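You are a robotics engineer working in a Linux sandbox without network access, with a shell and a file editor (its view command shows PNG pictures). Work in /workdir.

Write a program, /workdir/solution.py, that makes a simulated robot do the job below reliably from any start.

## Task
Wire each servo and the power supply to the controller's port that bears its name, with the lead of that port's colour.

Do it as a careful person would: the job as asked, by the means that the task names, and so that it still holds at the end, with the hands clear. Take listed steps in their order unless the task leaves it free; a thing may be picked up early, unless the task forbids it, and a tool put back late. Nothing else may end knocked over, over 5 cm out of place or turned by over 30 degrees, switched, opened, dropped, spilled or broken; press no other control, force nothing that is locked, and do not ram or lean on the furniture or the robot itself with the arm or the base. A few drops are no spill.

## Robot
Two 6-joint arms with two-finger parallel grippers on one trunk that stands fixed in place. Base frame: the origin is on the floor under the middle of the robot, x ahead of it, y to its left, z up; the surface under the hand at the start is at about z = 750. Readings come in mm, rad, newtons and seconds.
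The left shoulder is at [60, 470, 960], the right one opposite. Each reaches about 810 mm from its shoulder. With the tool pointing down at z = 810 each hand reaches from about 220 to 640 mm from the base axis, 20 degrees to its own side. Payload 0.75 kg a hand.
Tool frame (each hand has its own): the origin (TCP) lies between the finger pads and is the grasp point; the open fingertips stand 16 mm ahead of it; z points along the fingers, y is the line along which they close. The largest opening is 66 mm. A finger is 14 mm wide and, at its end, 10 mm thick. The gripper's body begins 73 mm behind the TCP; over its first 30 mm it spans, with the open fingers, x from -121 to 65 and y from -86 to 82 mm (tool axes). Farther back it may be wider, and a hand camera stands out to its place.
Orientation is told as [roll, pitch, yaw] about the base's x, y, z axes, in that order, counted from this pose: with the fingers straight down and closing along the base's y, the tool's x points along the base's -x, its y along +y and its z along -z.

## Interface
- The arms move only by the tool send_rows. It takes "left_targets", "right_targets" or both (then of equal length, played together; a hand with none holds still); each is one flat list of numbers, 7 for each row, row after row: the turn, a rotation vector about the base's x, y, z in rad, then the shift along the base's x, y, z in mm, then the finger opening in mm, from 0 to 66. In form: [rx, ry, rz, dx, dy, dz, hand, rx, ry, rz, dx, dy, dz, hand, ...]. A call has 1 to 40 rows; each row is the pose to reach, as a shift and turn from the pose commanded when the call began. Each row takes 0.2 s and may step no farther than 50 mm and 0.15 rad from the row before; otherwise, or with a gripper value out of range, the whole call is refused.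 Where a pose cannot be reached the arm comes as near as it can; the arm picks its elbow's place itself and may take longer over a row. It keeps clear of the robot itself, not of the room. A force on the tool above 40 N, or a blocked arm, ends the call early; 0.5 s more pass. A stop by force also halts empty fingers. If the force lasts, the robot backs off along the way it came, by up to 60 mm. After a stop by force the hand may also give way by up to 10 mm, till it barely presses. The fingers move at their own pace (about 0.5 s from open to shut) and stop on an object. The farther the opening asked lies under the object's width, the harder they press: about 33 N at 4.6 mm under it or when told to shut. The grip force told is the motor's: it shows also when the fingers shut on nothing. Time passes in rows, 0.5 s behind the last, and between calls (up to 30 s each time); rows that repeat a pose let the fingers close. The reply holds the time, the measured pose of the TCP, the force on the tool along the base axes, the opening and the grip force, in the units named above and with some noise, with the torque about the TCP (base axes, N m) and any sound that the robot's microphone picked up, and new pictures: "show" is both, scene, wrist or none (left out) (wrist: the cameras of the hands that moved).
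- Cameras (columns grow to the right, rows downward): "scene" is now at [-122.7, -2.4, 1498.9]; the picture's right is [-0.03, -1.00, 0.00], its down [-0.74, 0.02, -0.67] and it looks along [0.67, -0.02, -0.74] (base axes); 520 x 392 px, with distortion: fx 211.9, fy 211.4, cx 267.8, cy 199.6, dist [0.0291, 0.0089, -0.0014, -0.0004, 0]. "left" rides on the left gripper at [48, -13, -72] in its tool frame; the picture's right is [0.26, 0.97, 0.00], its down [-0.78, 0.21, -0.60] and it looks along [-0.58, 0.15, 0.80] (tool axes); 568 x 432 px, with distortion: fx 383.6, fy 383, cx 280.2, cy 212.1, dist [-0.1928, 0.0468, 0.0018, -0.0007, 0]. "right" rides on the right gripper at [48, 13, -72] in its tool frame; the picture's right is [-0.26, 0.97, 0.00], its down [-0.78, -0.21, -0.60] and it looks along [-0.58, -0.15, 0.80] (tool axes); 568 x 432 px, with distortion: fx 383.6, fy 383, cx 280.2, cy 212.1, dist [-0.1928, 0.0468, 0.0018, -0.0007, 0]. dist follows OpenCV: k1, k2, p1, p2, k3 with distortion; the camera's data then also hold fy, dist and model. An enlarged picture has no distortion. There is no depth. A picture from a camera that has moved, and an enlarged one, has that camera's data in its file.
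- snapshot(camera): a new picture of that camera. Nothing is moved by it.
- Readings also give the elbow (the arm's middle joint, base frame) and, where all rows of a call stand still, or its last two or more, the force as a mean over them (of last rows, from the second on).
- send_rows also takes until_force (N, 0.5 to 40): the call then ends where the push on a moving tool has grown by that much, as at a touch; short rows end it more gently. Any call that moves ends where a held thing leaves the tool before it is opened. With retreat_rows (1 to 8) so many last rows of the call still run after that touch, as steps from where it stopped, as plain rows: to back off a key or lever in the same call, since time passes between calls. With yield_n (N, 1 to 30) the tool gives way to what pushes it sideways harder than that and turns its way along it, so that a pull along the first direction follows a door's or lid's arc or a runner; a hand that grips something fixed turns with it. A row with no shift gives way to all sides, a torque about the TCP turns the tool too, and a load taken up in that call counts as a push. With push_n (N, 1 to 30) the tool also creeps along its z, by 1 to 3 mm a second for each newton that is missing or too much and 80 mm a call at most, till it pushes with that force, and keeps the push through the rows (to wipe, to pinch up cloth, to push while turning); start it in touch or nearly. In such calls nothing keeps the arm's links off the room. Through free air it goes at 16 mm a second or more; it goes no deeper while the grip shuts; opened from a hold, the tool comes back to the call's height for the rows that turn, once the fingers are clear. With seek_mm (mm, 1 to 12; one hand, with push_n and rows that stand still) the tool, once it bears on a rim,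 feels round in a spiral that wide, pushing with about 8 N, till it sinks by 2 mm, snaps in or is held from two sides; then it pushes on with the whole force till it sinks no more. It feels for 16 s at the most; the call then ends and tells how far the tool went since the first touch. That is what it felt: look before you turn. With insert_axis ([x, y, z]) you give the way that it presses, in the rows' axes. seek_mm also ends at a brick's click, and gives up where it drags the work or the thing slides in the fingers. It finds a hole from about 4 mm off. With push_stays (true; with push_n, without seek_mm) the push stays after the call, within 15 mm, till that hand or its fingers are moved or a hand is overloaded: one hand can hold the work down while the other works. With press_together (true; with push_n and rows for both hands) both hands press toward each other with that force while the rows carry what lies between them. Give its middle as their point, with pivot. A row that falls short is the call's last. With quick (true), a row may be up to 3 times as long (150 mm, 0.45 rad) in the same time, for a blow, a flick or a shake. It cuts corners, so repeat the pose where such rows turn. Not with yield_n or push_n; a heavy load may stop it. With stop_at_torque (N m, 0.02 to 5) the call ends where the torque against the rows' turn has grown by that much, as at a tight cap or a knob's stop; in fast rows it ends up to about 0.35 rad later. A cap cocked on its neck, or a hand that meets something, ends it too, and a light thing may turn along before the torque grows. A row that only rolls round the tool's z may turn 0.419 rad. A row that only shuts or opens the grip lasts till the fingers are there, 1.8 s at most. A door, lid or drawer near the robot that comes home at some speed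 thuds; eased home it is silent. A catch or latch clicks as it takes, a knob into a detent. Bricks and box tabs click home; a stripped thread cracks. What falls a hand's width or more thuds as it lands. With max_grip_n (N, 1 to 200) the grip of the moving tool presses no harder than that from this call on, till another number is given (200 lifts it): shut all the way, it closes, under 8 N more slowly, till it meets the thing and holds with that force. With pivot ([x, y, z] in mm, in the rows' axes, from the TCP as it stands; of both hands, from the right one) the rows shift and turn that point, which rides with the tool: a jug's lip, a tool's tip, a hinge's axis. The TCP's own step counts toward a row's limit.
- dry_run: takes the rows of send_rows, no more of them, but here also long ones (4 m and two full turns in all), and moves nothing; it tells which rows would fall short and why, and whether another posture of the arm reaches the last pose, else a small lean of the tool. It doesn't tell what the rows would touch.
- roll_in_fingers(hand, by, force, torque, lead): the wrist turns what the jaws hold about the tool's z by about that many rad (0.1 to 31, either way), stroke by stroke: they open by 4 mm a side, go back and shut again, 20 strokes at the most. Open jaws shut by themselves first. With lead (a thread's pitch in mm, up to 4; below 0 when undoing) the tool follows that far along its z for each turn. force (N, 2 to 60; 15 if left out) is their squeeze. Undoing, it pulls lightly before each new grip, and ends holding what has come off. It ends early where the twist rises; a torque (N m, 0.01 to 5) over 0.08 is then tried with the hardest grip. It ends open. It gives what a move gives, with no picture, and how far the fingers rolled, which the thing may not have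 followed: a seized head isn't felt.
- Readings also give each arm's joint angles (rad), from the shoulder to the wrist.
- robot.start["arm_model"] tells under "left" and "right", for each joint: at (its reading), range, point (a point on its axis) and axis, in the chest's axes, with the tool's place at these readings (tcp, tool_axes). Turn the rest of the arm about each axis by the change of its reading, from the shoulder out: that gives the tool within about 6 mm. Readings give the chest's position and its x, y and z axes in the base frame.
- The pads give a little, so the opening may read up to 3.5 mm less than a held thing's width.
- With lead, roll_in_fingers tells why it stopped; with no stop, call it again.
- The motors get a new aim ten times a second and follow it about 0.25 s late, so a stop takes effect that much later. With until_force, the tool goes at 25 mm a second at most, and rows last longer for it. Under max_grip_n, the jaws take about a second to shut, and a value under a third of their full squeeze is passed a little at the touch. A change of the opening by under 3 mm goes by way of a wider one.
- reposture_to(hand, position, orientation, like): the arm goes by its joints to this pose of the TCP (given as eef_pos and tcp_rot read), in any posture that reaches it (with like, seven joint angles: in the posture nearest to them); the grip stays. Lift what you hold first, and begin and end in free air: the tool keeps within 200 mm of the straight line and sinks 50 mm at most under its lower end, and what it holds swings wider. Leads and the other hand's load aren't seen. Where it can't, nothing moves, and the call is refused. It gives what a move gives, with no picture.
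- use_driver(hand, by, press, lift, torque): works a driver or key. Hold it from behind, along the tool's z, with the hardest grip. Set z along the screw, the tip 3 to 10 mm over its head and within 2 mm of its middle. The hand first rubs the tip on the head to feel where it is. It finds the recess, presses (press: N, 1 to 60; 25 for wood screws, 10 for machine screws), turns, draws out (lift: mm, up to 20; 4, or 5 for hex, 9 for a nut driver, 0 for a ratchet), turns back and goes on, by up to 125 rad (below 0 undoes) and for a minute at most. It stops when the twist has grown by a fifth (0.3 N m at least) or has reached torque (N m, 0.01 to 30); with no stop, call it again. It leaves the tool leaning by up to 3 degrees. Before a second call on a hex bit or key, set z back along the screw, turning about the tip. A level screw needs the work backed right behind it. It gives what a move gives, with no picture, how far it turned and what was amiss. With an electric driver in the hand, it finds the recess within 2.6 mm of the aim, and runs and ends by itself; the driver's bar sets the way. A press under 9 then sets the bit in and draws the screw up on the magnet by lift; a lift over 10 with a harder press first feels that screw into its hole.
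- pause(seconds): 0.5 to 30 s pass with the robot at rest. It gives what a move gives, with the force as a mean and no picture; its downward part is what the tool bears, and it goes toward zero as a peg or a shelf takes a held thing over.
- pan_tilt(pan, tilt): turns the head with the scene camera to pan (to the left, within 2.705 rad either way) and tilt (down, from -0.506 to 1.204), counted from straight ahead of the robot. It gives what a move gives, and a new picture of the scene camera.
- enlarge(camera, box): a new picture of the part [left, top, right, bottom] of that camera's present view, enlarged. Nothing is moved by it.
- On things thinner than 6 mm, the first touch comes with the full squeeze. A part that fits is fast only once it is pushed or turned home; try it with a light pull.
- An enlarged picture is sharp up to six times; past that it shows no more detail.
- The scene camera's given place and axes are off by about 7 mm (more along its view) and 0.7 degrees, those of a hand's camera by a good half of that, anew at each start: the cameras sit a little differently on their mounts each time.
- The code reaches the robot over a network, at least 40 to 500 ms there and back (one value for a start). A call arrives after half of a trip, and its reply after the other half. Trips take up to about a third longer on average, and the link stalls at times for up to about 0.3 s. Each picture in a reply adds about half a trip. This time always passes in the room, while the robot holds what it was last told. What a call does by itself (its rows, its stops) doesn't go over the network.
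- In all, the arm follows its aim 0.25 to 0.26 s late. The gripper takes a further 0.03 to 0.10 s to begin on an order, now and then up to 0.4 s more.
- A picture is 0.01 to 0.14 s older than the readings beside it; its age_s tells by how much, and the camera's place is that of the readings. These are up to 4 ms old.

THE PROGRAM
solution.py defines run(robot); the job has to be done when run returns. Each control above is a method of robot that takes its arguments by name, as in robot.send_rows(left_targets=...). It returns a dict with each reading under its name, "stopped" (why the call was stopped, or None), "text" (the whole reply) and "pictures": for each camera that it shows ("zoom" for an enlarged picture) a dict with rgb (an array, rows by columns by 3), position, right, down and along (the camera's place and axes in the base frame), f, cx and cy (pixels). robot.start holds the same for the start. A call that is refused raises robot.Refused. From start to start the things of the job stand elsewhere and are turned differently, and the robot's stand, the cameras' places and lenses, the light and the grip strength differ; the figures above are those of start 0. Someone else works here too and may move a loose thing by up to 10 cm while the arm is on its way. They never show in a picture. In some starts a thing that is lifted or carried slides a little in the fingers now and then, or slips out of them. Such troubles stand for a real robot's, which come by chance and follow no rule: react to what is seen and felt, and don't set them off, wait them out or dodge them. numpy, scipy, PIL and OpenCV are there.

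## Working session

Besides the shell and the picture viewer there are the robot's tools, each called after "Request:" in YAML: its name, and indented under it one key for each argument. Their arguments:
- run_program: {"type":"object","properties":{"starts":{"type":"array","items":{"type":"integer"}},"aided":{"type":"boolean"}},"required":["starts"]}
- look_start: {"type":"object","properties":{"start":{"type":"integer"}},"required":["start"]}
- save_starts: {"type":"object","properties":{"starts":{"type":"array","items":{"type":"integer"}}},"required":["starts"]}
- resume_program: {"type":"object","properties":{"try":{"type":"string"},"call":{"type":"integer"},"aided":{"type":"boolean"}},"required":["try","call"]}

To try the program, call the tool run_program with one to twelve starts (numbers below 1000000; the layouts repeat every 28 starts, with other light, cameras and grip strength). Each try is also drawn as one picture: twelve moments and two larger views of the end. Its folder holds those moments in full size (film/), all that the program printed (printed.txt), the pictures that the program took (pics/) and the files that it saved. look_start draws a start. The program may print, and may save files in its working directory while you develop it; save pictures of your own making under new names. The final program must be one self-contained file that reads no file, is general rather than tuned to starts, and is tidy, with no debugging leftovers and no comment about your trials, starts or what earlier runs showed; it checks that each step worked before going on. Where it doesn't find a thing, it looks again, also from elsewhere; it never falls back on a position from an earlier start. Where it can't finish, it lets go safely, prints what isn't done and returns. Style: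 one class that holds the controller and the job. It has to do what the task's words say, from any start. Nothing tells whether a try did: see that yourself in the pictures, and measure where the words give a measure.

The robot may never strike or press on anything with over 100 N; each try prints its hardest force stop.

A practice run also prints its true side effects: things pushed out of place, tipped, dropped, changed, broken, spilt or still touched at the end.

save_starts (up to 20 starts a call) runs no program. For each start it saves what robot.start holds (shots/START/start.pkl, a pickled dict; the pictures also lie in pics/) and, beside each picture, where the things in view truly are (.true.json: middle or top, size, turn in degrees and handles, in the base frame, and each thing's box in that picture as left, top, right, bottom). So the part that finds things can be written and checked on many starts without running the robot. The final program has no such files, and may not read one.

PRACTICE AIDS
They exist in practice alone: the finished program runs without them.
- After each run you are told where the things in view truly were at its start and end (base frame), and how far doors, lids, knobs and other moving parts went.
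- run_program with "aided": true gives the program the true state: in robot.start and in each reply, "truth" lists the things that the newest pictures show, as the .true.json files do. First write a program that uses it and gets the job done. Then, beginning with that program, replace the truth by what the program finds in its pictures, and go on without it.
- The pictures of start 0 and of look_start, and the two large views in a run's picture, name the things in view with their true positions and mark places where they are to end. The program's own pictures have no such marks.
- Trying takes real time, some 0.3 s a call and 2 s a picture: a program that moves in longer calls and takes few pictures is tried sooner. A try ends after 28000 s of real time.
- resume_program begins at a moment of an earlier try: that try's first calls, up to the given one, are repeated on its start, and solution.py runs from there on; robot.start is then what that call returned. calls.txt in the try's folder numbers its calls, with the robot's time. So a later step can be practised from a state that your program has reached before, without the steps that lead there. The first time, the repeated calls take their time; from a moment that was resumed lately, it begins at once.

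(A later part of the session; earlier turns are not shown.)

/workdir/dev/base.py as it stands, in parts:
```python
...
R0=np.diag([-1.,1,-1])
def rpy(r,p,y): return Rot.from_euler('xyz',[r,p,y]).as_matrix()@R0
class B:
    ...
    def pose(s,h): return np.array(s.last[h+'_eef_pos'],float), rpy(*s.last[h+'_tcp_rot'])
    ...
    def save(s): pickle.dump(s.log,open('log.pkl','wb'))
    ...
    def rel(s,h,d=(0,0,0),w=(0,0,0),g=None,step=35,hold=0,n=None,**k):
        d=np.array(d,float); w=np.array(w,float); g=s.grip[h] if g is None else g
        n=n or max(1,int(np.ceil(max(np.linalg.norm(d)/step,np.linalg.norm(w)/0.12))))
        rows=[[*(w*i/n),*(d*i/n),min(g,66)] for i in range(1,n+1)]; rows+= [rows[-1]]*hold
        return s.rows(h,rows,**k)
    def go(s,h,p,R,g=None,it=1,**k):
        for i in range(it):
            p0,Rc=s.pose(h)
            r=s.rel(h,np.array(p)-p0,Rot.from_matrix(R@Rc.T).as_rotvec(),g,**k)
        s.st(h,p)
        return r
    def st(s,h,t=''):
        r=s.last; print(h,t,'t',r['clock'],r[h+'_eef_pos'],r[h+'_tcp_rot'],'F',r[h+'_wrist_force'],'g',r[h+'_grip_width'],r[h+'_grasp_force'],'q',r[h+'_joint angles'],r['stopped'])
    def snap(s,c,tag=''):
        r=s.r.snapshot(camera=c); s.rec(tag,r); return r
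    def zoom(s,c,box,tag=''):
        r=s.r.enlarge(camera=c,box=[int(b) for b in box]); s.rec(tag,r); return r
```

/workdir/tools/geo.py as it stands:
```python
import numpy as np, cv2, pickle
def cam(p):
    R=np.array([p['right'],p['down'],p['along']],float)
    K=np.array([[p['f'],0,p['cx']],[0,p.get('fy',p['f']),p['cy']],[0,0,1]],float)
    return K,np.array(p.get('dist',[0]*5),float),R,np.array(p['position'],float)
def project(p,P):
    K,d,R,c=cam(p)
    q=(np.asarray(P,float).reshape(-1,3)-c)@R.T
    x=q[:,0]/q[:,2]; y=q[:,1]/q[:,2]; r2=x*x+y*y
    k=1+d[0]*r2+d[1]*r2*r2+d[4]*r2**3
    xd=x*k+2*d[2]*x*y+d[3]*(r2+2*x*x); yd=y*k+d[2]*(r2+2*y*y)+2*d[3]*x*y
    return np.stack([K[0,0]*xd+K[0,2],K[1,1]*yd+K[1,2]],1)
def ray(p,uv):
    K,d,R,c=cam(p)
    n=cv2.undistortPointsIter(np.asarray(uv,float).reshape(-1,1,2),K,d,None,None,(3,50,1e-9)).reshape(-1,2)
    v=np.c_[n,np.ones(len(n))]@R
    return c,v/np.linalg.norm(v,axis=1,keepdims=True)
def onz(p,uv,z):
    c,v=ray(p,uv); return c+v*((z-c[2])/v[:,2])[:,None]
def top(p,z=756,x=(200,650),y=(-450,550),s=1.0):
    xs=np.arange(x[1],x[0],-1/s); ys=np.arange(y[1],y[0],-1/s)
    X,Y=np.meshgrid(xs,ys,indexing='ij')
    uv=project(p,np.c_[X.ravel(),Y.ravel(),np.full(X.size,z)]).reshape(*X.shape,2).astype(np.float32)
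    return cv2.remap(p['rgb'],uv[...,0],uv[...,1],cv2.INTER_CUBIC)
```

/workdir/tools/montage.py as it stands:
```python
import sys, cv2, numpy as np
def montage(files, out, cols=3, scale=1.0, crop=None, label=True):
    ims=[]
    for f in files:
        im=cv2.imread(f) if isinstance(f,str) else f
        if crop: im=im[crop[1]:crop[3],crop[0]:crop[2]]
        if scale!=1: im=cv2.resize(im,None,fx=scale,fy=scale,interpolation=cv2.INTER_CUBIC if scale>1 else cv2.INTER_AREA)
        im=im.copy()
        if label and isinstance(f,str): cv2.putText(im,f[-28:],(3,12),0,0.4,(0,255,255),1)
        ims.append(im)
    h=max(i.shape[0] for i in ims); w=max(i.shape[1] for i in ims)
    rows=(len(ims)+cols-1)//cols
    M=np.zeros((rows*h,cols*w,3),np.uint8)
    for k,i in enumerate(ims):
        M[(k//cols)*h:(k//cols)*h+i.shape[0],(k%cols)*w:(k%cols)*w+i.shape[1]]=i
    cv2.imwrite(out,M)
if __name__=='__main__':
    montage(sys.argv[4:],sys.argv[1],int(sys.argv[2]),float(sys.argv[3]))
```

View /workdir/view/m.png

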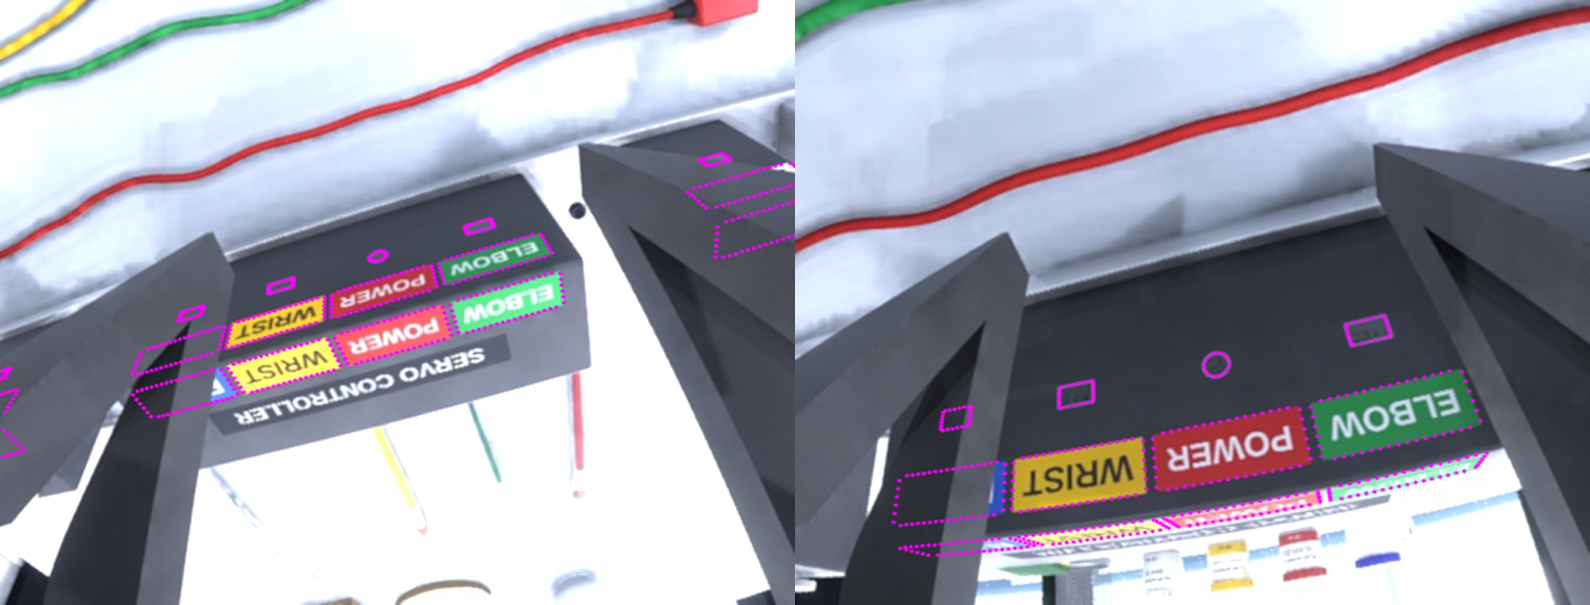

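```bash
cd /workdir; grep -n "^right\|^left" runs/005_start0/printed.txt | sed -n 9,28p | cut -c1-220; python3 - <<'E'
import pickle
log=pickle.load(open('runs/005_start0/log.pkl','rb'))
print(log[37][1]['text']); print({k:v for k,v in log[38][1]['pictures']['right'].items() if k!='rgb'}); print(log[38][1]['taken'])
E
```

```text
9:left [360, 280, 900] t 28.3 [358.3, 276.1, 903.5] [0.002, 0.049, 0.003] F [4.9, -4.0, -1.8] g 65.5 0.0 q [0.562, 0.143, 0.0, 1.934, 0.03, 1.108, 0.552] None
10:left [370, 280, 830] t 29.9 [372.4, 282.5, 839.1] [-0.011, -0.415, 0.009] F [0.0, -0.1, 2.5] g 65.5 0.0 q [0.675, 0.14, 0.0, 2.288, -0.602, 0.449, 1.192] None
11:left [360, 160, 900] t 31.5 [358.1, 161.9, 895.6] [0.005, -0.002, -0.012] F [-3.9, 3.9, 0.0] g 65.5 0.0 q [0.805, 0.344, 0.0, 1.663, -0.005, 1.136, 0.792] None
12:left [370, 160, 830] t 33.1 [371.5, 158.4, 833.8] [-0.007, -0.398, 0.002] F [-0.2, 0.1, 1.7] g 65.5 0.1 q [0.923, 0.374, 0.0, 1.925, -0.52, 0.658, 1.311] None
13:left [360, 50, 900] t 34.8 [359.5, 51.3, 893.4] [0.008, -0.002, -0.002] F [-3.7, 6.6, 0.0] g 65.5 0.1 q [0.953, 0.632, 0.0, 1.189, -0.007, 1.328, 0.951] None
14:left [370, 50, 830] t 36.4 [368.3, 49.9, 825.3] [0.012, -0.389, -0.007] F [2.9, -4.7, -1.1] g 65.5 0.1 q [1.066, 0.634, 0.0, 1.485, -0.447, 0.887, 1.323] None
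15:left [360, -60, 900] t 38.1 [362.1, -46.6, 892.6] [-0.005, -0.063, 0.005] F [-1.8, 3.2, 1.0] g 65.5 0.1 q [1.059, 1.134, 0.0, 0.237, -0.052, 1.733, 1.054] None
16:left [370, -60, 830] t 39.6 [365.4, -52.9, 815.3] [0.026, -0.377, -0.015] F [5.1, -12.4, -2.4] g 65.5 0.0 q [1.155, 0.998, 0.0, 0.813, -0.377, 1.216, 1.257] None
17:left [300, 400, 1000] t 43.4 [303.9, 391.6, 1018.0] [-0.032, -0.015, 0.014] F [3.6, -2.2, -0.1] g 65.5 0.1 q [0.291, -0.346, 0.0, 2.065, 0.026, 1.398, 0.3] None
18:right [360, 50, 900] t 46.6 [358.4, 35.3, 892.2] [-0.021, 0.0, 0.005] F [1.8, 3.5, 0.9] g 66.0 0.1 q [1.04, 1.105, 0.0, 0.298, -0.009, 1.758, 1.033] None
19:right [370, 50, 830] t 48.2 [366.4, 44.5, 822.3] [-0.017, -0.389, 0.016] F [0.7, 1.5, -1.1] g 66.0 0.0 q [1.15, 0.941, 0.0, 0.906, -0.391, 1.171, 1.269] None
20:right [360, -80, 900] t 50.0 [361.7, -75.4, 905.7] [0.014, -0.016, -0.024] F [5.8, 7.5, -1.4] g 66.0 0.0 q [0.92, 0.536, 0.0, 1.312, -0.005, 1.274, 0.946] None
21:right [370, -80, 830] t 51.6 [370.6, -79.5, 842.8] [0.017, -0.402, 0.002] F [0.6, 0.6, 2.0] g 66.0 0.0 q [1.03, 0.518, 0.0, 1.632, -0.463, 0.817, 1.314] None
22:right [360, -200, 900] t 53.2 [361.1, -198.5, 892.9] [-0.012, 0.005, 0.002] F [4.7, 4.3, -2.5] g 66.0 0.2 q [0.737, 0.284, 0.0, 1.765, -0.005, 1.105, 0.737] None
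23:right [370, -200, 830] t 54.8 [369.0, -198.6, 840.1] [0.016, -0.405, -0.004] F [0.9, -0.2, 4.0] g 66.0 0.0 q [0.86, 0.274, 0.0, 2.068, -0.548, 0.586, 1.288] None
24:right [360, -310, 900] t 56.5 [356.1, -313.7, 891.7] [-0.012, 0.014, 0.007] F [0.8, -0.8, -2.7] g 66.0 0.0 q [0.489, 0.089, 0.0, 2.053, -0.005, 1.019, 0.483] None
25:right [370, -310, 830] t 58.2 [375.2, -306.9, 840.1] [0.017, -0.414, -0.016] F [1.5, 1.0, 2.8] g 66.0 0.1 q [0.6, 0.106, 0.0, 2.334, -0.578, 0.41, 1.11] None
26:right [370, -100, 820] t 60.2 [366.1, -104.3, 812.6] [-0.007, -0.005, 0.016] F [-4.7, -5.3, 0.1] g 66.0 0.0 q [0.878, 0.618, 0.0, 1.508, -0.009, 1.019, 0.866] None
27:right [1. 0. 0.] t 61.0 [367.0, -103.4, 812.2] [-0.007, -0.004, 0.016] F [-4.9, -5.6, 0.8] g 66.0 0.0 q [0.878, 0.621, 0.0, 1.499, -0.009, 1.023, 0.866] None
28:right [1. 0. 0.] t 61.9 [367.7, -102.3, 812.2] [-0.007, -0.004, 0.017] F [-4.6, -5.5, 1.3] g 66.0 0.0 q [0.878, 0.627, 0.0, 1.492, -0.009, 1.026, 0.864] None
clock: 46.6
left_eef_pos: [303.6, 391.7, 1018.1]
left_tcp_rot: [-0.033, -0.014, 0.014]
left_wrist_force: [3.4, -1.4, -0.3]
left_ft_torque: [-0.03, -0.18, 0.02]
left_grip_width: 65.5
left_grasp_force: 0.0
left_joint angles: [0.29, -0.346, 0.0, 2.065, 0.028, 1.4, 0.298]
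left_elbow: [18.2, 483.5, 1265.1]
right_eef_pos: [358.4, 35.3, 892.2]
right_tcp_rot: [-0.021, 0.0, 0.005]
right_wrist_force: [1.8, 3.5, 0.9]
right_ft_torque: [-0.1, 0.17, 0.03]
right_grip_width: 66.0
right_grasp_force: 0.1
right_joint angles: [1.04, 1.105, 0.0, 0.298, -0.009, 1.758, 1.033]
right_elbow: [209.1, -217.1, 1039.7]
right hand out of reach, approached as far as the arm can: row 12 (row 12: the arm is stretched; short by 13.0 mm and 0.0 rad)
right joints allow a turn about the tool's z of: [1.92, -4.014]
chest position: [0.1, -0.1, 960.0]
chest axes: [[1.0, 0.0, 0.0], [0.0, 1.0, 0.0], [0.0, 0.0, 1.0]]
head pan, tilt: [-0.028, 0.838]
{'position': array([310.8,  49.9, 965.7]), 'right': array([ 0.2504,  0.968 , -0.0117]), 'down': array([ 0.7744, -0.193 ,  0.6025]), 'along': array([ 0.581 , -0.1599, -0.798 ]), 'f': 383.6, 'cx': 280.2, 'cy': 212.1, 'fy': 383.0, 'dist': array([-0.1928,  0.0468,  0.0018, -0.0007,  0.    ]), 'model': 'radial', 'age_s': 0.037}
```

```bash
cd /workdir; cat >> dev/base.py <<'E'
def pr(*a): print(*a,file=open('out.txt','a'))
B.st=lambda s,h,t='': pr(h,t,'t',s.last['clock'],s.last[h+'_eef_pos'],s.last[h+'_tcp_rot'],'F',s.last[h+'_wrist_force'],'g',s.last[h+'_grip_width'],s.last[h+'_grasp_force'],'q',s.last[h+'_joint angles'],s.last['stopped'])
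E
cat dev/base.py > solution.py; cat >> solution.py <<'E'
import sys; sys.path.insert(0,'/workdir/tools')
from geo import project
def run(robot):
    b=B(robot)
    b.go('right',[300,-400,1000],rpy(0,0,0))
    P=np.array([330,130,1000.]); sc=robot.start['pictures']['scene']
    z=np.array([0.33,-0.94,0]); mid=P-z*70; v=mid-sc['position']; v/=np.linalg.norm(v); z-=v*(z@v); z/=np.linalg.norm(z)
    u=project(sc,mid)[0]; box=[u[0]-60,u[1]-45,u[0]+60,u[1]+45]
    for x in (-v,-np.cross(z,v)):
        if x[0]>0: x=-x
        R=np.c_[x,np.cross(z,x),z]
        r=robot.reposture_to(hand='left',position=list(P),orientation=list(Rot.from_matrix(R@R0).as_euler('xyz'))); b.last=r; b.st('left')
        b.rel('left',g=66,hold=2); b.zoom('scene',box,'shape')
        b.rel('left',g=16,hold=2); b.zoom('scene',box,'shape')
    r=robot.reposture_to(hand='left',position=[330,200,950],orientation=[0,0,0],like=robot.start['left_joint angles']); b.last=r; b.st('left')
    pr(robot.dry_run(left_targets=[0,0,0,300,-300,0,30]))
    E=Rot.from_rotvec(np.radians([2,-1.5,-1.8])).as_matrix()
    R=E.T@rpy(0,-0.3,np.radians(76))
    b.go('left',[334,292,810],R,g=32,it=3); b.snap('left','plug'); b.zoom('left',[190,30,380,175],'plug')
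    b.go('left',[334,292,775],R,it=3); b.snap('left','plug'); b.zoom('left',[190,90,380,235],'plug')
    r=b.rel('left',[0,0,-25],n=10,until_force=6); pr(r['text']); b.snap('left','plug')
    b.rel('left',[0,0,2],n=1,g=32); b.rel('left',g=0,n=1); b.st('left'); b.snap('left','plug'); b.zoom('left',[170,100,400,275],'plug')
    b.go('left',[334,292,830],R); b.snap('left','held'); b.zoom('left',[170,100,400,275],'held')
    R=E.T@rpy(0,-0.3,0)
    b.go('left',[370,177,800],R,it=3); b.snap('left','face')
    b.go('left',[392,177,798],R,it=4); b.snap('left','face'); b.zoom('left',[170,130,400,305],'face')
    b.save()
E
```

```text
(no output)
```

Request:
run_program:
  starts: [0]
  aided: true

```text
start 0: the program ran to its end; ended at 41 s after 42 calls; force stops 0; side effects: rig blue lead a is still touched; picture: runs/006_start0/film.png
truly, at the start (base frame, mm): green lead middle [318.0, -58.0, 753.0]; green plug middle [324.0, 177.0, 756.0], turned -1.0 degrees; green plug middle [314.0, -292.0, 756.0], turned 179.0 degrees; red lead middle [379.0, -30.0, 753.0]; red plug middle [370.0, 204.0, 756.0], turned 2.0 degrees; red plug middle [387.0, -265.0, 756.0], turned -178.0 degrees; yellow lead middle [265.0, 65.0, 754.0]; yellow plug middle [289.0, 278.0, 756.0], turned -41.0 degrees; yellow plug middle [288.0, -161.0, 756.0], turned 168.0 degrees; blue lead middle [287.0, 61.0, 753.0]; blue plug middle [334.0, 290.0, 756.0], turned -14.0 degrees; blue plug middle [244.0, -169.0, 756.0], turned 170.0 degrees; flat brush middle [620.0, 115.0, 754.0], turned -2.0 degrees; liner brush middle [615.0, 50.0, 753.0], turned 3.0 degrees; fat round brush middle [620.0, -15.0, 754.0], turned -1.0 degrees; small canvas panel middle [633.0, -238.0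, 755.0], turned -92.0 degrees
truly, at the end (base frame, mm): green lead middle [318.0, -58.0, 753.0]; green plug middle [324.0, 177.0, 756.0], turned -1.0 degrees; green plug middle [314.0, -292.0, 756.0], turned 179.0 degrees; red lead middle [379.0, -30.0, 753.0]; red plug middle [370.0, 204.0, 756.0], turned 2.0 degrees; red plug middle [387.0, -265.0, 756.0], turned -178.0 degrees; yellow lead middle [250.0, 58.0, 754.0]; yellow plug middle [288.0, 281.0, 756.0], turned -30.0 degrees; yellow plug middle [290.0, -169.0, 756.0], turned -167.0 degrees; blue lead middle [266.0, 41.0, 759.0]; blue plug middle [391.0, 177.0, 786.0], turned -90.0 degrees; blue plug middle [243.0, -182.0, 756.0], turned 172.0 degrees; flat brush middle [620.0, 115.0, 754.0], turned -2.0 degrees; fat round brush middle [620.0, -15.0, 754.0], turned -1.0 degrees; small canvas panel middle [633.0, -238.0, 755.0], turned -92.0 degrees
```

```bash
cd /workdir; d=$(ls -d runs/*/ | tail -1); echo $d; cat $d/out.txt | grep -v "^right_\|^chest\|^head" | cut -c1-600; python3 tools/montage.py view/m.png 4 0.85 $(ls $d/pics/*.png | tail -n +4)
```

```text
runs/006_start0/
right [300, -400, 1000] t 2.2 [301.3, -399.9, 1004.3] [0.007, 0.005, -0.002] F [5.2, 1.2, 1.7] g 66.0 0.0 q [0.276, -0.335, 0.0, 2.103, 0.009, 1.377, 0.276] None
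left  t 5.8 [329.0, 128.8, 990.3] [-1.471, 0.822, 0.447] F [2.6, -2.8, -3.7] g 66.0 0.1 q [0.67, 0.084, 0.0, 2.471, 2.508, 1.009, -0.412] None
left  t 11.0 [330.0, 130.0, 991.4] [-1.48, -0.745, 0.321] F [3.4, -2.1, -3.3] g 15.5 0.2 q [0.67, 0.079, 0.0, 2.473, 2.515, 1.004, -1.986] None
left  t 18.4 [327.5, 202.6, 944.6] [0.009, 0.012, -0.002] F [-3.8, 2.9, -0.9] g 16.2 0.0 q [0.784, 0.138, 0.0, 1.789, 0.003, 1.23, 0.778] None
{'stopped': None, 'text': 'left hand would fall short: row 1 (row 1: the arm is stretched; short by 228.0 mm and 0.0 rad; no clear posture reaches the last pose from here)', 'left hand would fall short': 'row 1 (row 1: the arm is stretched; short by 228.0 mm and 0.0 rad; no clear posture reaches the last pose from here)', 'truth': [{'name': 'green lead', 'centre': [318.0, -58.0, 753.0], 'corners': [[323.0, 154.0, 756.0], [323.0, 154.0, 756.0], [314.0, -270.0, 756.0], [314.0, -270.0, 756.0]], 'top_z': 757.0}, {'name': 'green plug', 'centre': [324.0, 177.0, 756.0], 'size': [16.0, 13.0, 49.0], 'y
left [334, 292, 810] t 23.8 [334.1, 292.0, 809.0] [0.021, -0.262, 1.351] F [0.4, -0.1, 1.8] g 32.2 0.1 q [0.71, 0.323, 0.0, 2.089, -0.283, 0.892, 2.258] None
left [334, 292, 775] t 26.6 [333.4, 292.2, 774.3] [0.017, -0.258, 1.351] F [0.6, -1.4, 2.7] g 32.2 0.0 q [0.71, 0.414, 0.0, 2.105, -0.311, 0.787, 2.302] None
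clock: 28.8
left_eef_pos: [333.3, 292.0, 766.7]
left_tcp_rot: [0.014, -0.258, 1.356]
left_wrist_force: [-1.5, 0.7, 4.1]
left_ft_torque: [-0.13, -0.23, -0.06]
left_grip_width: 32.2
left_grasp_force: 0.0
left_joint angles: [0.71, 0.433, 0.0, 2.107, -0.319, 0.763, 2.318]
left_elbow: [196.8, 351.1, 1204.0]
left joints allow a turn about the tool's z of: [5.236, -0.698]
stopped in row 6 (left hand): the force on the tool changed by as much as was asked; the commanded pose now lies on the row's line, as far along as the tool got
left  t 30.8 [332.5, 292.3, 766.8] [0.017, -0.256, 1.354] F [0.8, 0.1, -0.4] g 14.5 32.6 q [0.71, 0.433, 0.0, 2.107, -0.314, 0.766, 2.311] None
left [334, 292, 830] t 32.1 [333.9, 292.5, 825.7] [0.03, -0.267, 1.352] F [0.1, 0.5, -4.3] g 14.5 33.3 q [0.709, 0.286, 0.0, 2.072, -0.271, 0.955, 2.241] None
left [370, 177, 800] t 37.1 [371.8, 174.4, 800.7] [-0.042, -0.283, 0.042] F [-0.6, 0.6, 1.6] g 14.5 32.9 q [0.846, 0.426, 0.0, 1.948, -0.349, 0.581, 1.157] None
left [392, 177, 798] t 40.6 [393.9, 177.0, 797.4] [-0.04, -0.273, 0.053] F [0.1, -1.3, -0.2] g 14.5 33.4 q [0.799, 0.468, 0.0, 1.885, -0.314, 0.602, 1.087] None
```

View /workdir/view/m.png

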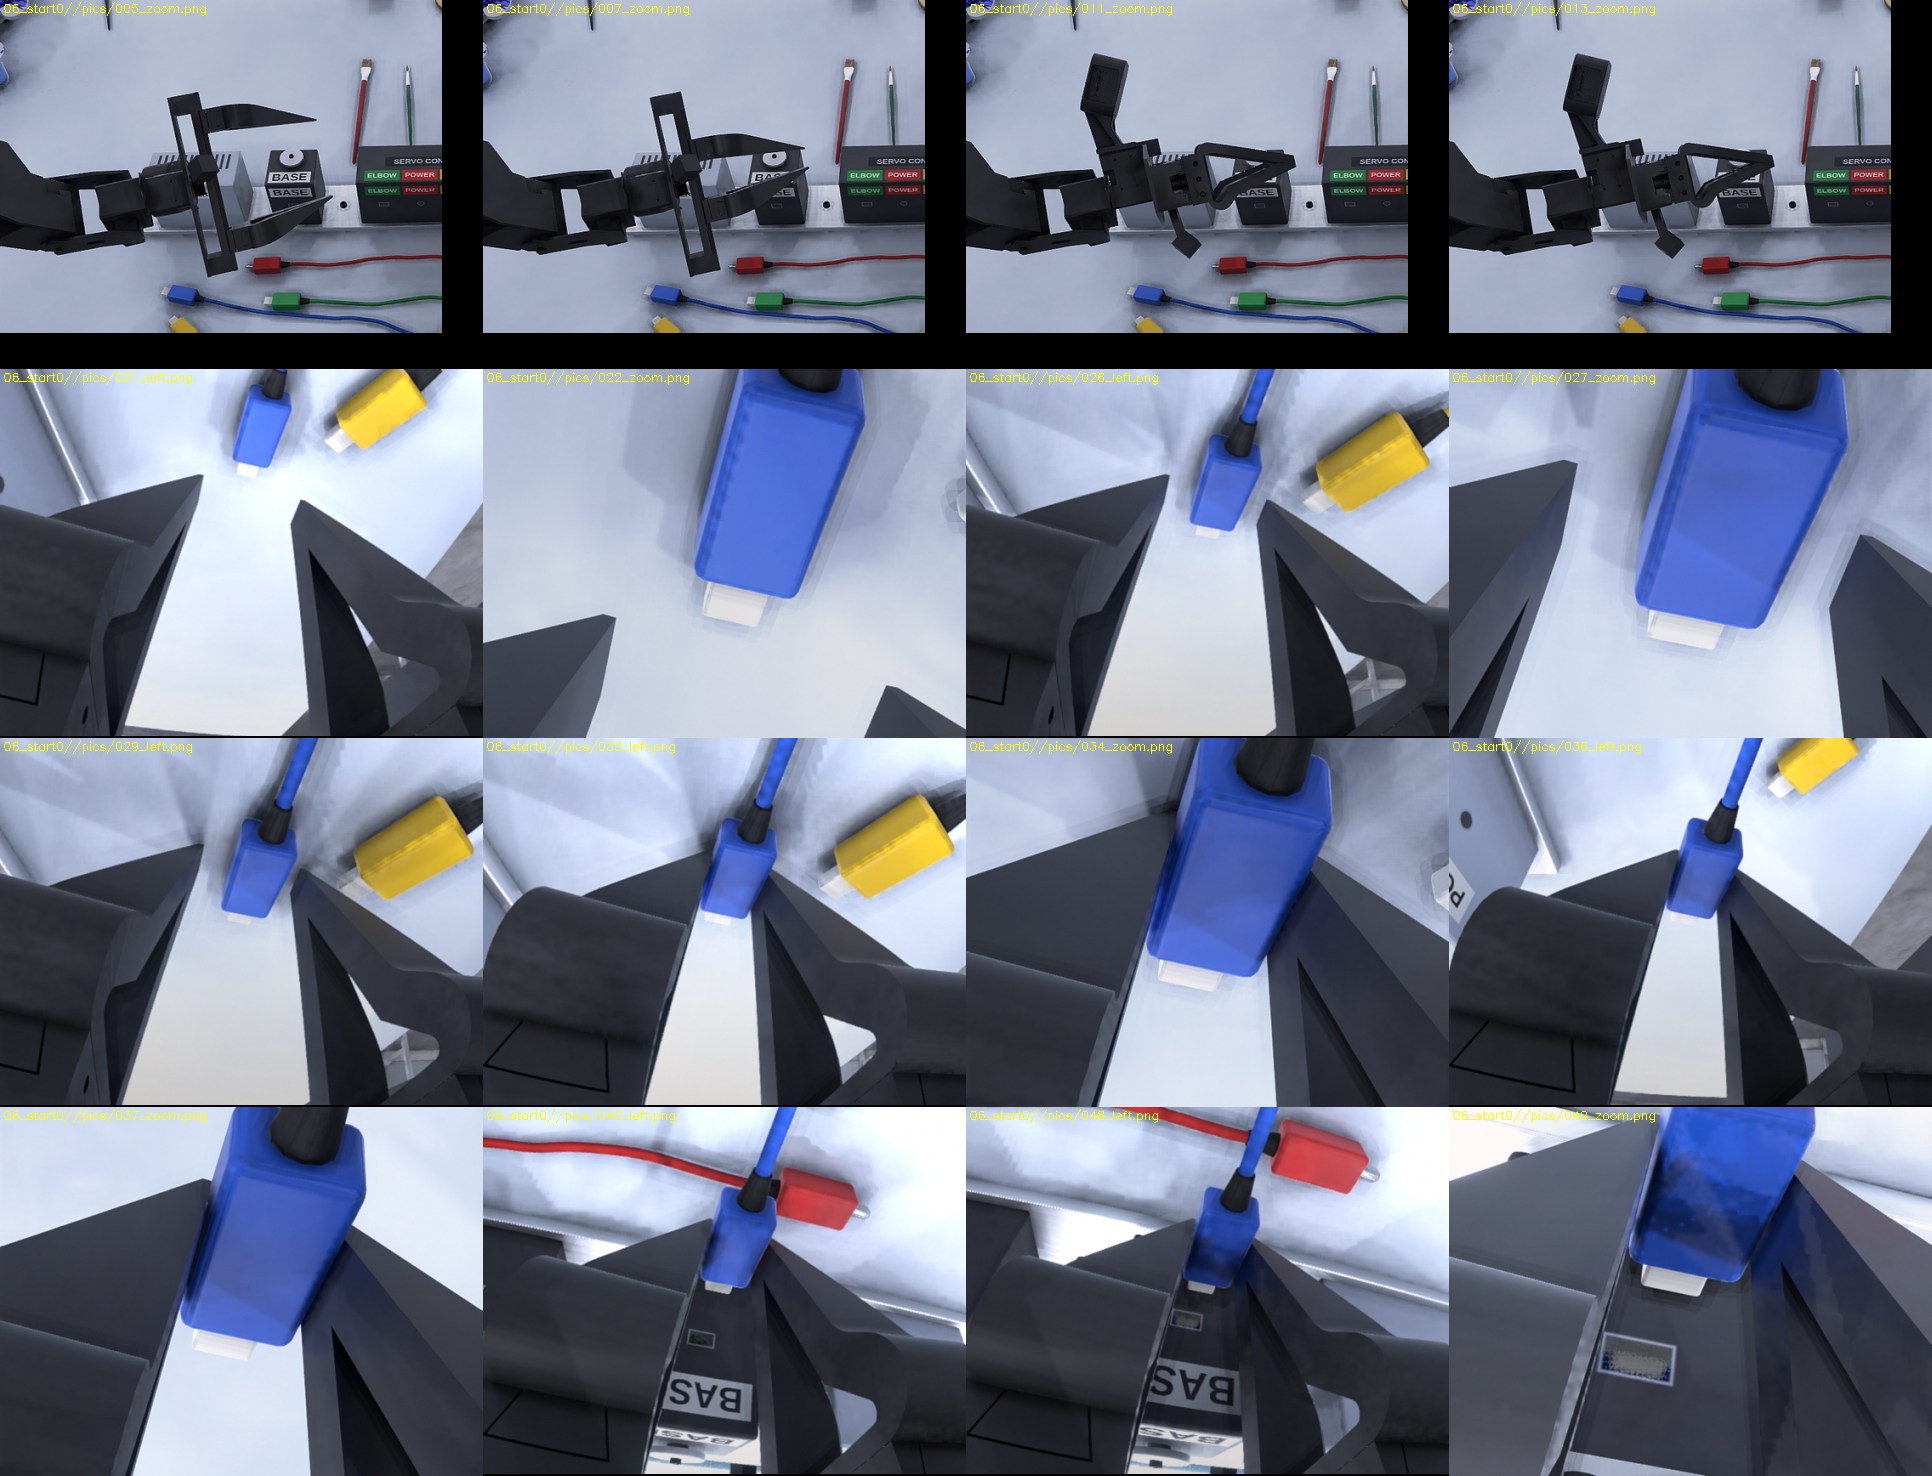

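```bash
cd /workdir; cat dev/base.py > solution.py; cat >> solution.py <<'E'
def tr(b,name='blue plug'):
    r=b.snap('left'); t=[x for x in r['truth'] if x['name']==name]; pr('truth',t[0])
def short(r): pr('   ',' | '.join(l for l in r['text'].split('\n') if not l.startswith(('right_','chest','head','left_','clock','left joints'))))
def run(robot):
    b=B(robot); b.last=robot.pause(seconds=0.5); b.grip['left']=0; b.st('left')
    p,R=b.pose('left')
    b.go('left',p+[4,-1.5,7.5],R,it=4); tr(b); b.zoom('left',[190,150,330,256])
    r=b.rel('left',n=2,push_n=15,seek_mm=4,insert_axis=[1,0,0]); short(r); b.st('left'); tr(b); b.zoom('left',[190,150,330,256])
    r=b.rel('left',[-4,0,0],n=4,hold=3); short(r); b.st('left'); tr(b)
    r=b.rel('left',g=26,hold=2); short(r); b.st('left'); tr(b)
    r=b.rel('left',[-10,0,50]); short(r); b.st('left'); tr(b)
    b.save()
E
```

```text
(no output)
```

Request:
resume_program:
  try: "runs/006_start0"
  call: 42
  aided: true

```text
start 0: the program ran to its end; ended at 57 s after 16 calls; force stops 0; side effects: none; picture: runs/007_start0/film.png
truly, at the start (base frame, mm): green lead middle [318.0, -58.0, 753.0]; green plug middle [324.0, 177.0, 756.0], turned -1.0 degrees; green plug middle [314.0, -292.0, 756.0], turned 179.0 degrees; red lead middle [379.0, -30.0, 753.0]; red plug middle [370.0, 204.0, 756.0], turned 2.0 degrees; red plug middle [387.0, -265.0, 756.0], turned -178.0 degrees; yellow lead middle [265.0, 65.0, 754.0]; yellow plug middle [289.0, 278.0, 756.0], turned -41.0 degrees; yellow plug middle [288.0, -161.0, 756.0], turned 168.0 degrees; blue lead middle [287.0, 61.0, 753.0]; blue plug middle [334.0, 290.0, 756.0], turned -14.0 degrees; blue plug middle [244.0, -169.0, 756.0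], turned 170.0 degrees; flat brush middle [620.0, 115.0, 754.0], turned -2.0 degrees; liner brush middle [615.0, 50.0, 753.0], turned 3.0 degrees; fat round brush middle [620.0, -15.0, 754.0], turned -1.0 degrees; small canvas panel middle [633.0, -238.0, 755.0], turned -92.0 degrees
truly, at the end (base frame, mm): green lead middle [318.0, -58.0, 753.0]; green plug middle [324.0, 177.0, 756.0], turned -1.0 degrees; green plug middle [314.0, -292.0, 756.0], turned 179.0 degrees; red lead middle [379.0, -30.0, 753.0]; red plug middle [370.0, 204.0, 756.0], turned 2.0 degrees; red plug middle [387.0, -265.0, 756.0], turned -178.0 degrees; yellow lead middle [251.0, 61.0, 754.0]; yellow plug middle [289.0, 280.0, 756.0], turned -36.0 degrees; yellow plug middle [290.0, -167.0, 756.0], turned -171.0 degrees; blue lead middle [274.0, 39.0, 763.0]; blue plug middle [406.0, 176.0, 796.0], turned -92.0 degrees; blue plug middle [243.0, -183.0, 756.0], turned 173.0 degrees; flat brush middle [620.0, 115.0, 754.0], turned -2.0 degrees; fat round brush middle [620.0, -15.0, 754.0], turned -1.0 degrees; small canvas panel middle [633.0, -238.0, 755.0], turned -92.0 degrees
```

```bash
cd /workdir; d=$(ls -d runs/*/ | tail -1); echo $d; cat $d/out.txt | cut -c1-500; python3 tools/montage.py view/m.png 4 0.8 $(ls $d/pics/*.png | tail -n 7)
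```

```text
runs/007_start0/
left  t 40.9 [390.8, 179.4, 797.7] [-0.025, -0.281, 0.045] F [1.9, -1.3, 0.0] g 14.9 33.2 q [0.808, 0.463, 0.0, 1.895, -0.344, 0.607, 1.115] None
left [394.8 177.9 805.2] t 44.2 [395.2, 178.9, 805.3] [-0.023, -0.284, 0.044] F [3.7, -4.6, -3.6] g 14.9 33.4 q [0.803, 0.452, 0.0, 1.88, -0.339, 0.63, 1.1] None
truth {'name': 'blue plug', 'centre': [391.0, 179.0, 794.0], 'size': [16.0, 13.0, 49.0], 'yaw': -91.0, 'tilt': 91, 'foot_top_z': [787.0, 801.0]}
    the left tool went since the first touch: [6.7, -0.8, -3.2] | stopped in row 2 (left hand): it sank and bears again, or is held from two sides; the commanded pose is now the measured one
left  t 51.5 [410.8, 175.6, 807.5] [-0.037, -0.269, 0.023] F [-2.2, 1.4, 1.4] g 14.9 33.3 q [0.77, 0.476, 0.0, 1.822, -0.274, 0.646, 0.991] stopped in row 2 (left hand): it sank and bears again, or is held from two sides; the commanded pose is now the measured one
truth {'name': 'blue plug', 'centre': [406.0, 176.0, 796.0], 'size': [16.0, 13.0, 49.0], 'yaw': -93.0, 'tilt': 89, 'foot_top_z': [789.0, 803.0]}
    
left  t 54.0 [410.7, 175.6, 807.4] [-0.035, -0.274, 0.023] F [4.3, -3.6, 2.4] g 14.9 33.1 q [0.771, 0.475, 0.0, 1.826, -0.284, 0.642, 1.0] None
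truth {'name': 'blue plug', 'centre': [406.0, 176.0, 796.0], 'size': [16.0, 13.0, 49.0], 'yaw': -93.0, 'tilt': 89, 'foot_top_z': [789.0, 803.0]}
    
left  t 55.6 [407.6, 176.3, 805.2] [-0.035, -0.265, 0.018] F [2.8, -3.1, -0.8] g 25.5 0.0 q [0.771, 0.475, 0.0, 1.834, -0.274, 0.637, 0.988] None
truth {'name': 'blue plug', 'centre': [406.0, 176.0, 796.0], 'size': [16.0, 13.0, 49.0], 'yaw': -92.0, 'tilt': 89, 'foot_top_z': [789.0, 803.0]}
    
left  t 56.8 [398.4, 179.2, 846.3] [-0.025, -0.255, 0.014] F [0.4, 0.6, -4.1] g 25.5 0.1 q [0.784, 0.374, 0.0, 1.833, -0.241, 0.752, 0.953] None
truth {'name': 'blue plug', 'centre': [406.0, 176.0, 796.0], 'size': [16.0, 13.0, 49.0], 'yaw': -92.0, 'tilt': 89, 'foot_top_z': [789.0, 803.0]}
```

View /workdir/view/m.png

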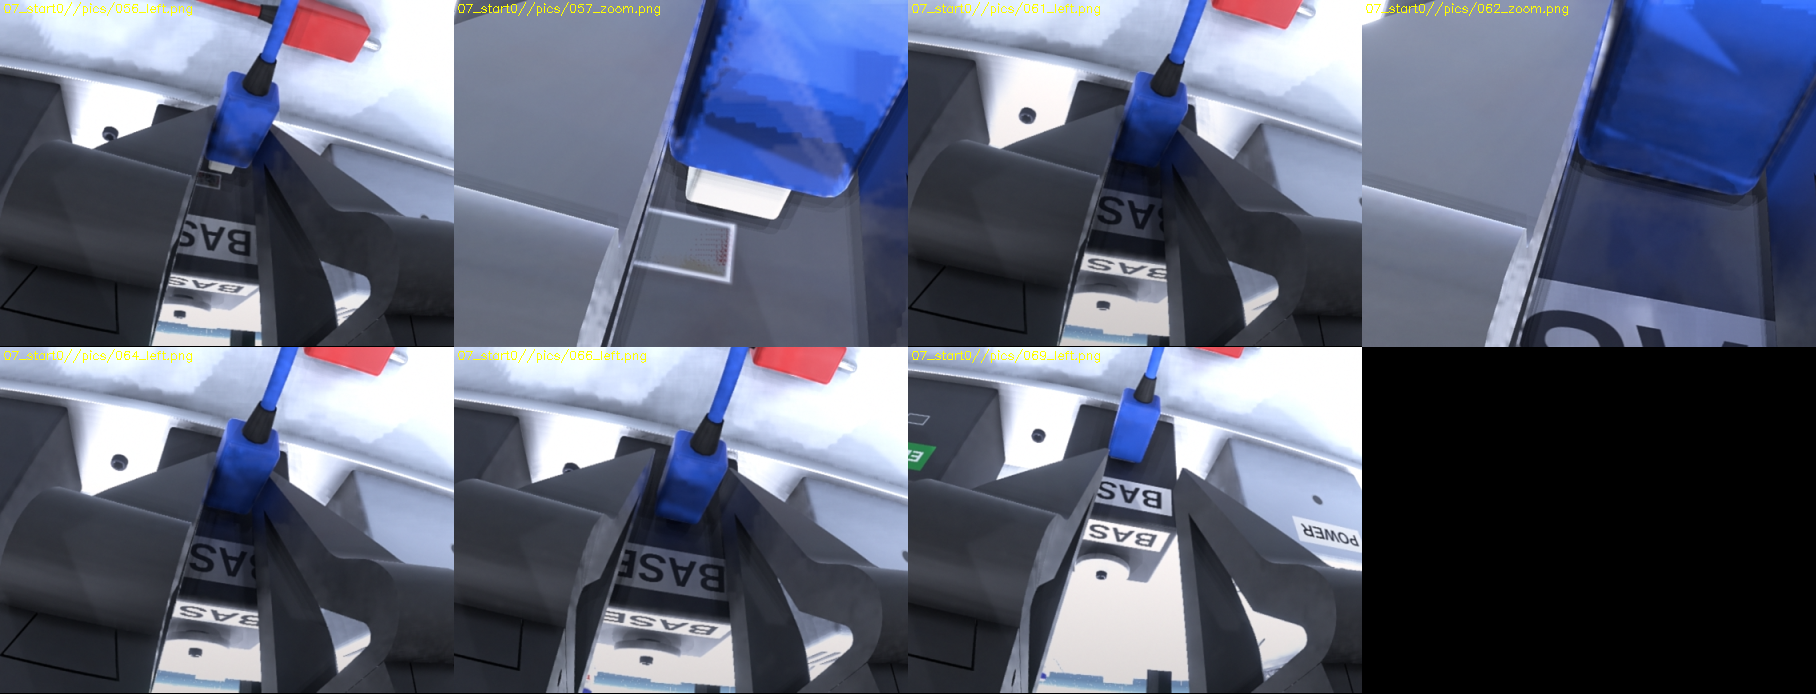

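```bash
cd /workdir; cat runs/007_start0/calls.txt | sed -n 42,52p; cat dev/base.py > solution.py; cat >> solution.py <<'E'
def tr(b,name='blue plug'):
    r=b.snap('left'); t=[x for x in r['truth'] if x['name']==name]; pr('truth',t[0]['centre'],t[0]['yaw'],t[0]['tilt'])
def short(r): pr('   ',' | '.join(l for l in r['text'].split('\n') if not l.startswith(('right_','chest','head','left_','clock','left joints'))))
def st(b): r=b.last; pr(r['left_eef_pos'],r['left_tcp_rot'],r['left_wrist_force'],r['stopped'])
def run(robot):
    b=B(robot); b.last=robot.pause(seconds=0.5); b.grip['left']=0; st(b)
    for i in range(8):
        r=b.rel('left',[3,0,0],n=1,hold=2); short(r); st(b)
        if i%2: tr(b)
        if r['stopped']: break
    r=b.rel('left',[-3*(i+1),0,0],hold=2) if not r['stopped'] else r; st(b); tr(b)
    for i in range(10):
        r=b.rel('left',[-2.5,0,0],n=1,hold=2); short(r); st(b)
        if i%2: tr(b)
    b.save()
E
```

```text
42 39.7 s enlarge
43 40.9 s pause
44 41.7 s send_rows
45 42.5 s send_rows
46 43.4 s send_rows
47 44.2 s send_rows
48 44.3 s snapshot
49 44.5 s enlarge
50 51.5 s send_rows
51 51.7 s snapshot
52 51.9 s enlarge
```

Request:
resume_program:
  try: "runs/007_start0"
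  call: 50
  aided: true

```text
start 0: the program ran to its end; ended at 74 s after 26 calls; force stops 1, the hardest at 40 N; side effects: rig blue lead a is still touched; picture: runs/008_start0/film.png
truly, at the start (base frame, mm): green lead middle [318.0, -58.0, 753.0]; green plug middle [324.0, 177.0, 756.0], turned -1.0 degrees; green plug middle [314.0, -292.0, 756.0], turned 179.0 degrees; red lead middle [379.0, -30.0, 753.0]; red plug middle [370.0, 204.0, 756.0], turned 2.0 degrees; red plug middle [387.0, -265.0, 756.0], turned -178.0 degrees; yellow lead middle [265.0, 65.0, 754.0]; yellow plug middle [289.0, 278.0, 756.0], turned -41.0 degrees; yellow plug middle [288.0, -161.0, 756.0], turned 168.0 degrees; blue lead middle [287.0, 61.0, 753.0]; blue plug middle [334.0, 290.0, 756.0], turned -14.0 degrees; blue plug middle [244.0, -169.0, 756.0], turned 170.0 degrees; flat brush middle [620.0, 115.0, 754.0], turned -2.0 degrees; liner brush middle [615.0, 50.0, 753.0], turned 3.0 degrees; fat round brush middle [620.0, -15.0, 754.0], turned -1.0 degrees; small canvas panel middle [633.0, -238.0, 755.0], turned -92.0 degrees
truly, at the end (base frame, mm): green lead middle [318.0, -58.0, 753.0]; green plug middle [324.0, 177.0, 756.0], turned -1.0 degrees; green plug middle [314.0, -292.0, 756.0], turned 179.0 degrees; red lead middle [379.0, -30.0, 753.0]; red plug middle [370.0, 204.0, 756.0], turned 2.0 degrees; red plug middle [387.0, -265.0, 756.0], turned -178.0 degrees; yellow lead middle [250.0, 61.0, 754.0]; yellow plug middle [289.0, 280.0, 756.0], turned -36.0 degrees; yellow plug middle [290.0, -167.0, 756.0], turned -170.0 degrees; blue lead middle [262.0, 40.0, 761.0]; blue plug middle [381.0, 178.0, 790.0], turned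 -90.0 degrees; blue plug middle [243.0, -184.0, 756.0], turned 173.0 degrees; flat brush middle [620.0, 115.0, 754.0], turned -2.0 degrees; fat round brush middle [620.0, -15.0, 754.0], turned -1.0 degrees; small canvas panel middle [633.0, -238.0, 755.0], turned -92.0 degrees
```

```bash
cd /workdir; d=$(ls -d runs/*/ | tail -1); echo $d; cat $d/out.txt | grep -v '^ *$' | cut -c1-300
```

```text
runs/008_start0/
[410.5, 175.4, 807.6] [-0.042, -0.262, 0.028] [-1.6, 1.7, 0.5] None
[410.5, 175.4, 807.6] [-0.042, -0.262, 0.028] [-5.0, 3.7, 1.5] None
[410.6, 175.3, 807.6] [-0.04, -0.258, 0.031] [-7.8, 4.6, 0.7] None
truth [406.0, 176.0, 797.0] -92.0 88
[410.9, 175.1, 807.6] [-0.041, -0.25, 0.038] [-14.1, 8.1, 7.5] None
[411.0, 174.9, 807.6] [-0.04, -0.244, 0.046] [-17.5, 11.7, 9.0] None
truth [406.0, 175.0, 797.0] -91.0 88
[411.3, 174.7, 807.6] [-0.038, -0.241, 0.051] [-25.4, 16.6, 14.1] None
    stops so far: 1, the hardest at 40 N | stopped in row 3 (left hand): the force on the tool passed its limit at 40 N (the readings are from after the stop); the commanded pose is now the measured one
[410.6, 174.5, 807.9] [-0.033, -0.234, 0.049] [-2.3, 0.6, 7.0] stopped in row 3 (left hand): the force on the tool passed its limit at 40 N (the readings are from after the stop); the commanded pose is now the measured one
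truth [406.0, 175.0, 797.0] -91.0 87
[410.6, 174.5, 807.9] [-0.033, -0.234, 0.049] [-2.3, 0.6, 7.0] stopped in row 3 (left hand): the force on the tool passed its limit at 40 N (the readings are from after the stop); the commanded pose is now the measured one
truth [406.0, 175.0, 797.0] -91.0 87
    stops so far: 1, the hardest at 40 N
[410.5, 174.6, 808.0] [-0.037, -0.236, 0.053] [2.4, -2.8, 3.4] None
    stops so far: 1, the hardest at 40 N
[410.4, 174.6, 808.0] [-0.04, -0.239, 0.052] [5.9, -4.4, 2.3] None
truth [406.0, 175.0, 797.0] -91.0 88
    stops so far: 1, the hardest at 40 N
[410.2, 174.7, 808.0] [-0.042, -0.244, 0.052] [8.3, -6.3, -3.5] None
    stops so far: 1, the hardest at 40 N
[409.6, 175.1, 808.0] [-0.042, -0.246, 0.052] [11.8, -7.8, -2.1] None
truth [405.0, 176.0, 797.0] -91.0 88
    stops so far: 1, the hardest at 40 N
[401.3, 175.5, 806.5] [-0.035, -0.237, 0.049] [3.4, -1.6, -2.2] None
    stops so far: 1, the hardest at 40 N
[397.8, 175.3, 804.7] [-0.033, -0.234, 0.051] [2.7, -3.0, -1.6] None
truth [393.0, 176.0, 794.0] -91.0 87
    stops so far: 1, the hardest at 40 N
[394.0, 177.6, 802.4] [-0.025, -0.227, 0.05] [4.3, -4.4, -2.4] None
    stops so far: 1, the hardest at 40 N
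[390.6, 177.1, 801.0] [-0.023, -0.225, 0.05] [5.6, -4.4, -3.6] None
truth [386.0, 178.0, 790.0] -90.0 87
    stops so far: 1, the hardest at 40 N
[387.8, 177.6, 800.8] [-0.023, -0.225, 0.05] [5.3, -4.8, -3.5] None
    stops so far: 1, the hardest at 40 N
[385.8, 177.1, 800.8] [-0.023, -0.225, 0.05] [4.6, -4.4, -2.9] None
truth [381.0, 178.0, 790.0] -90.0 87
```

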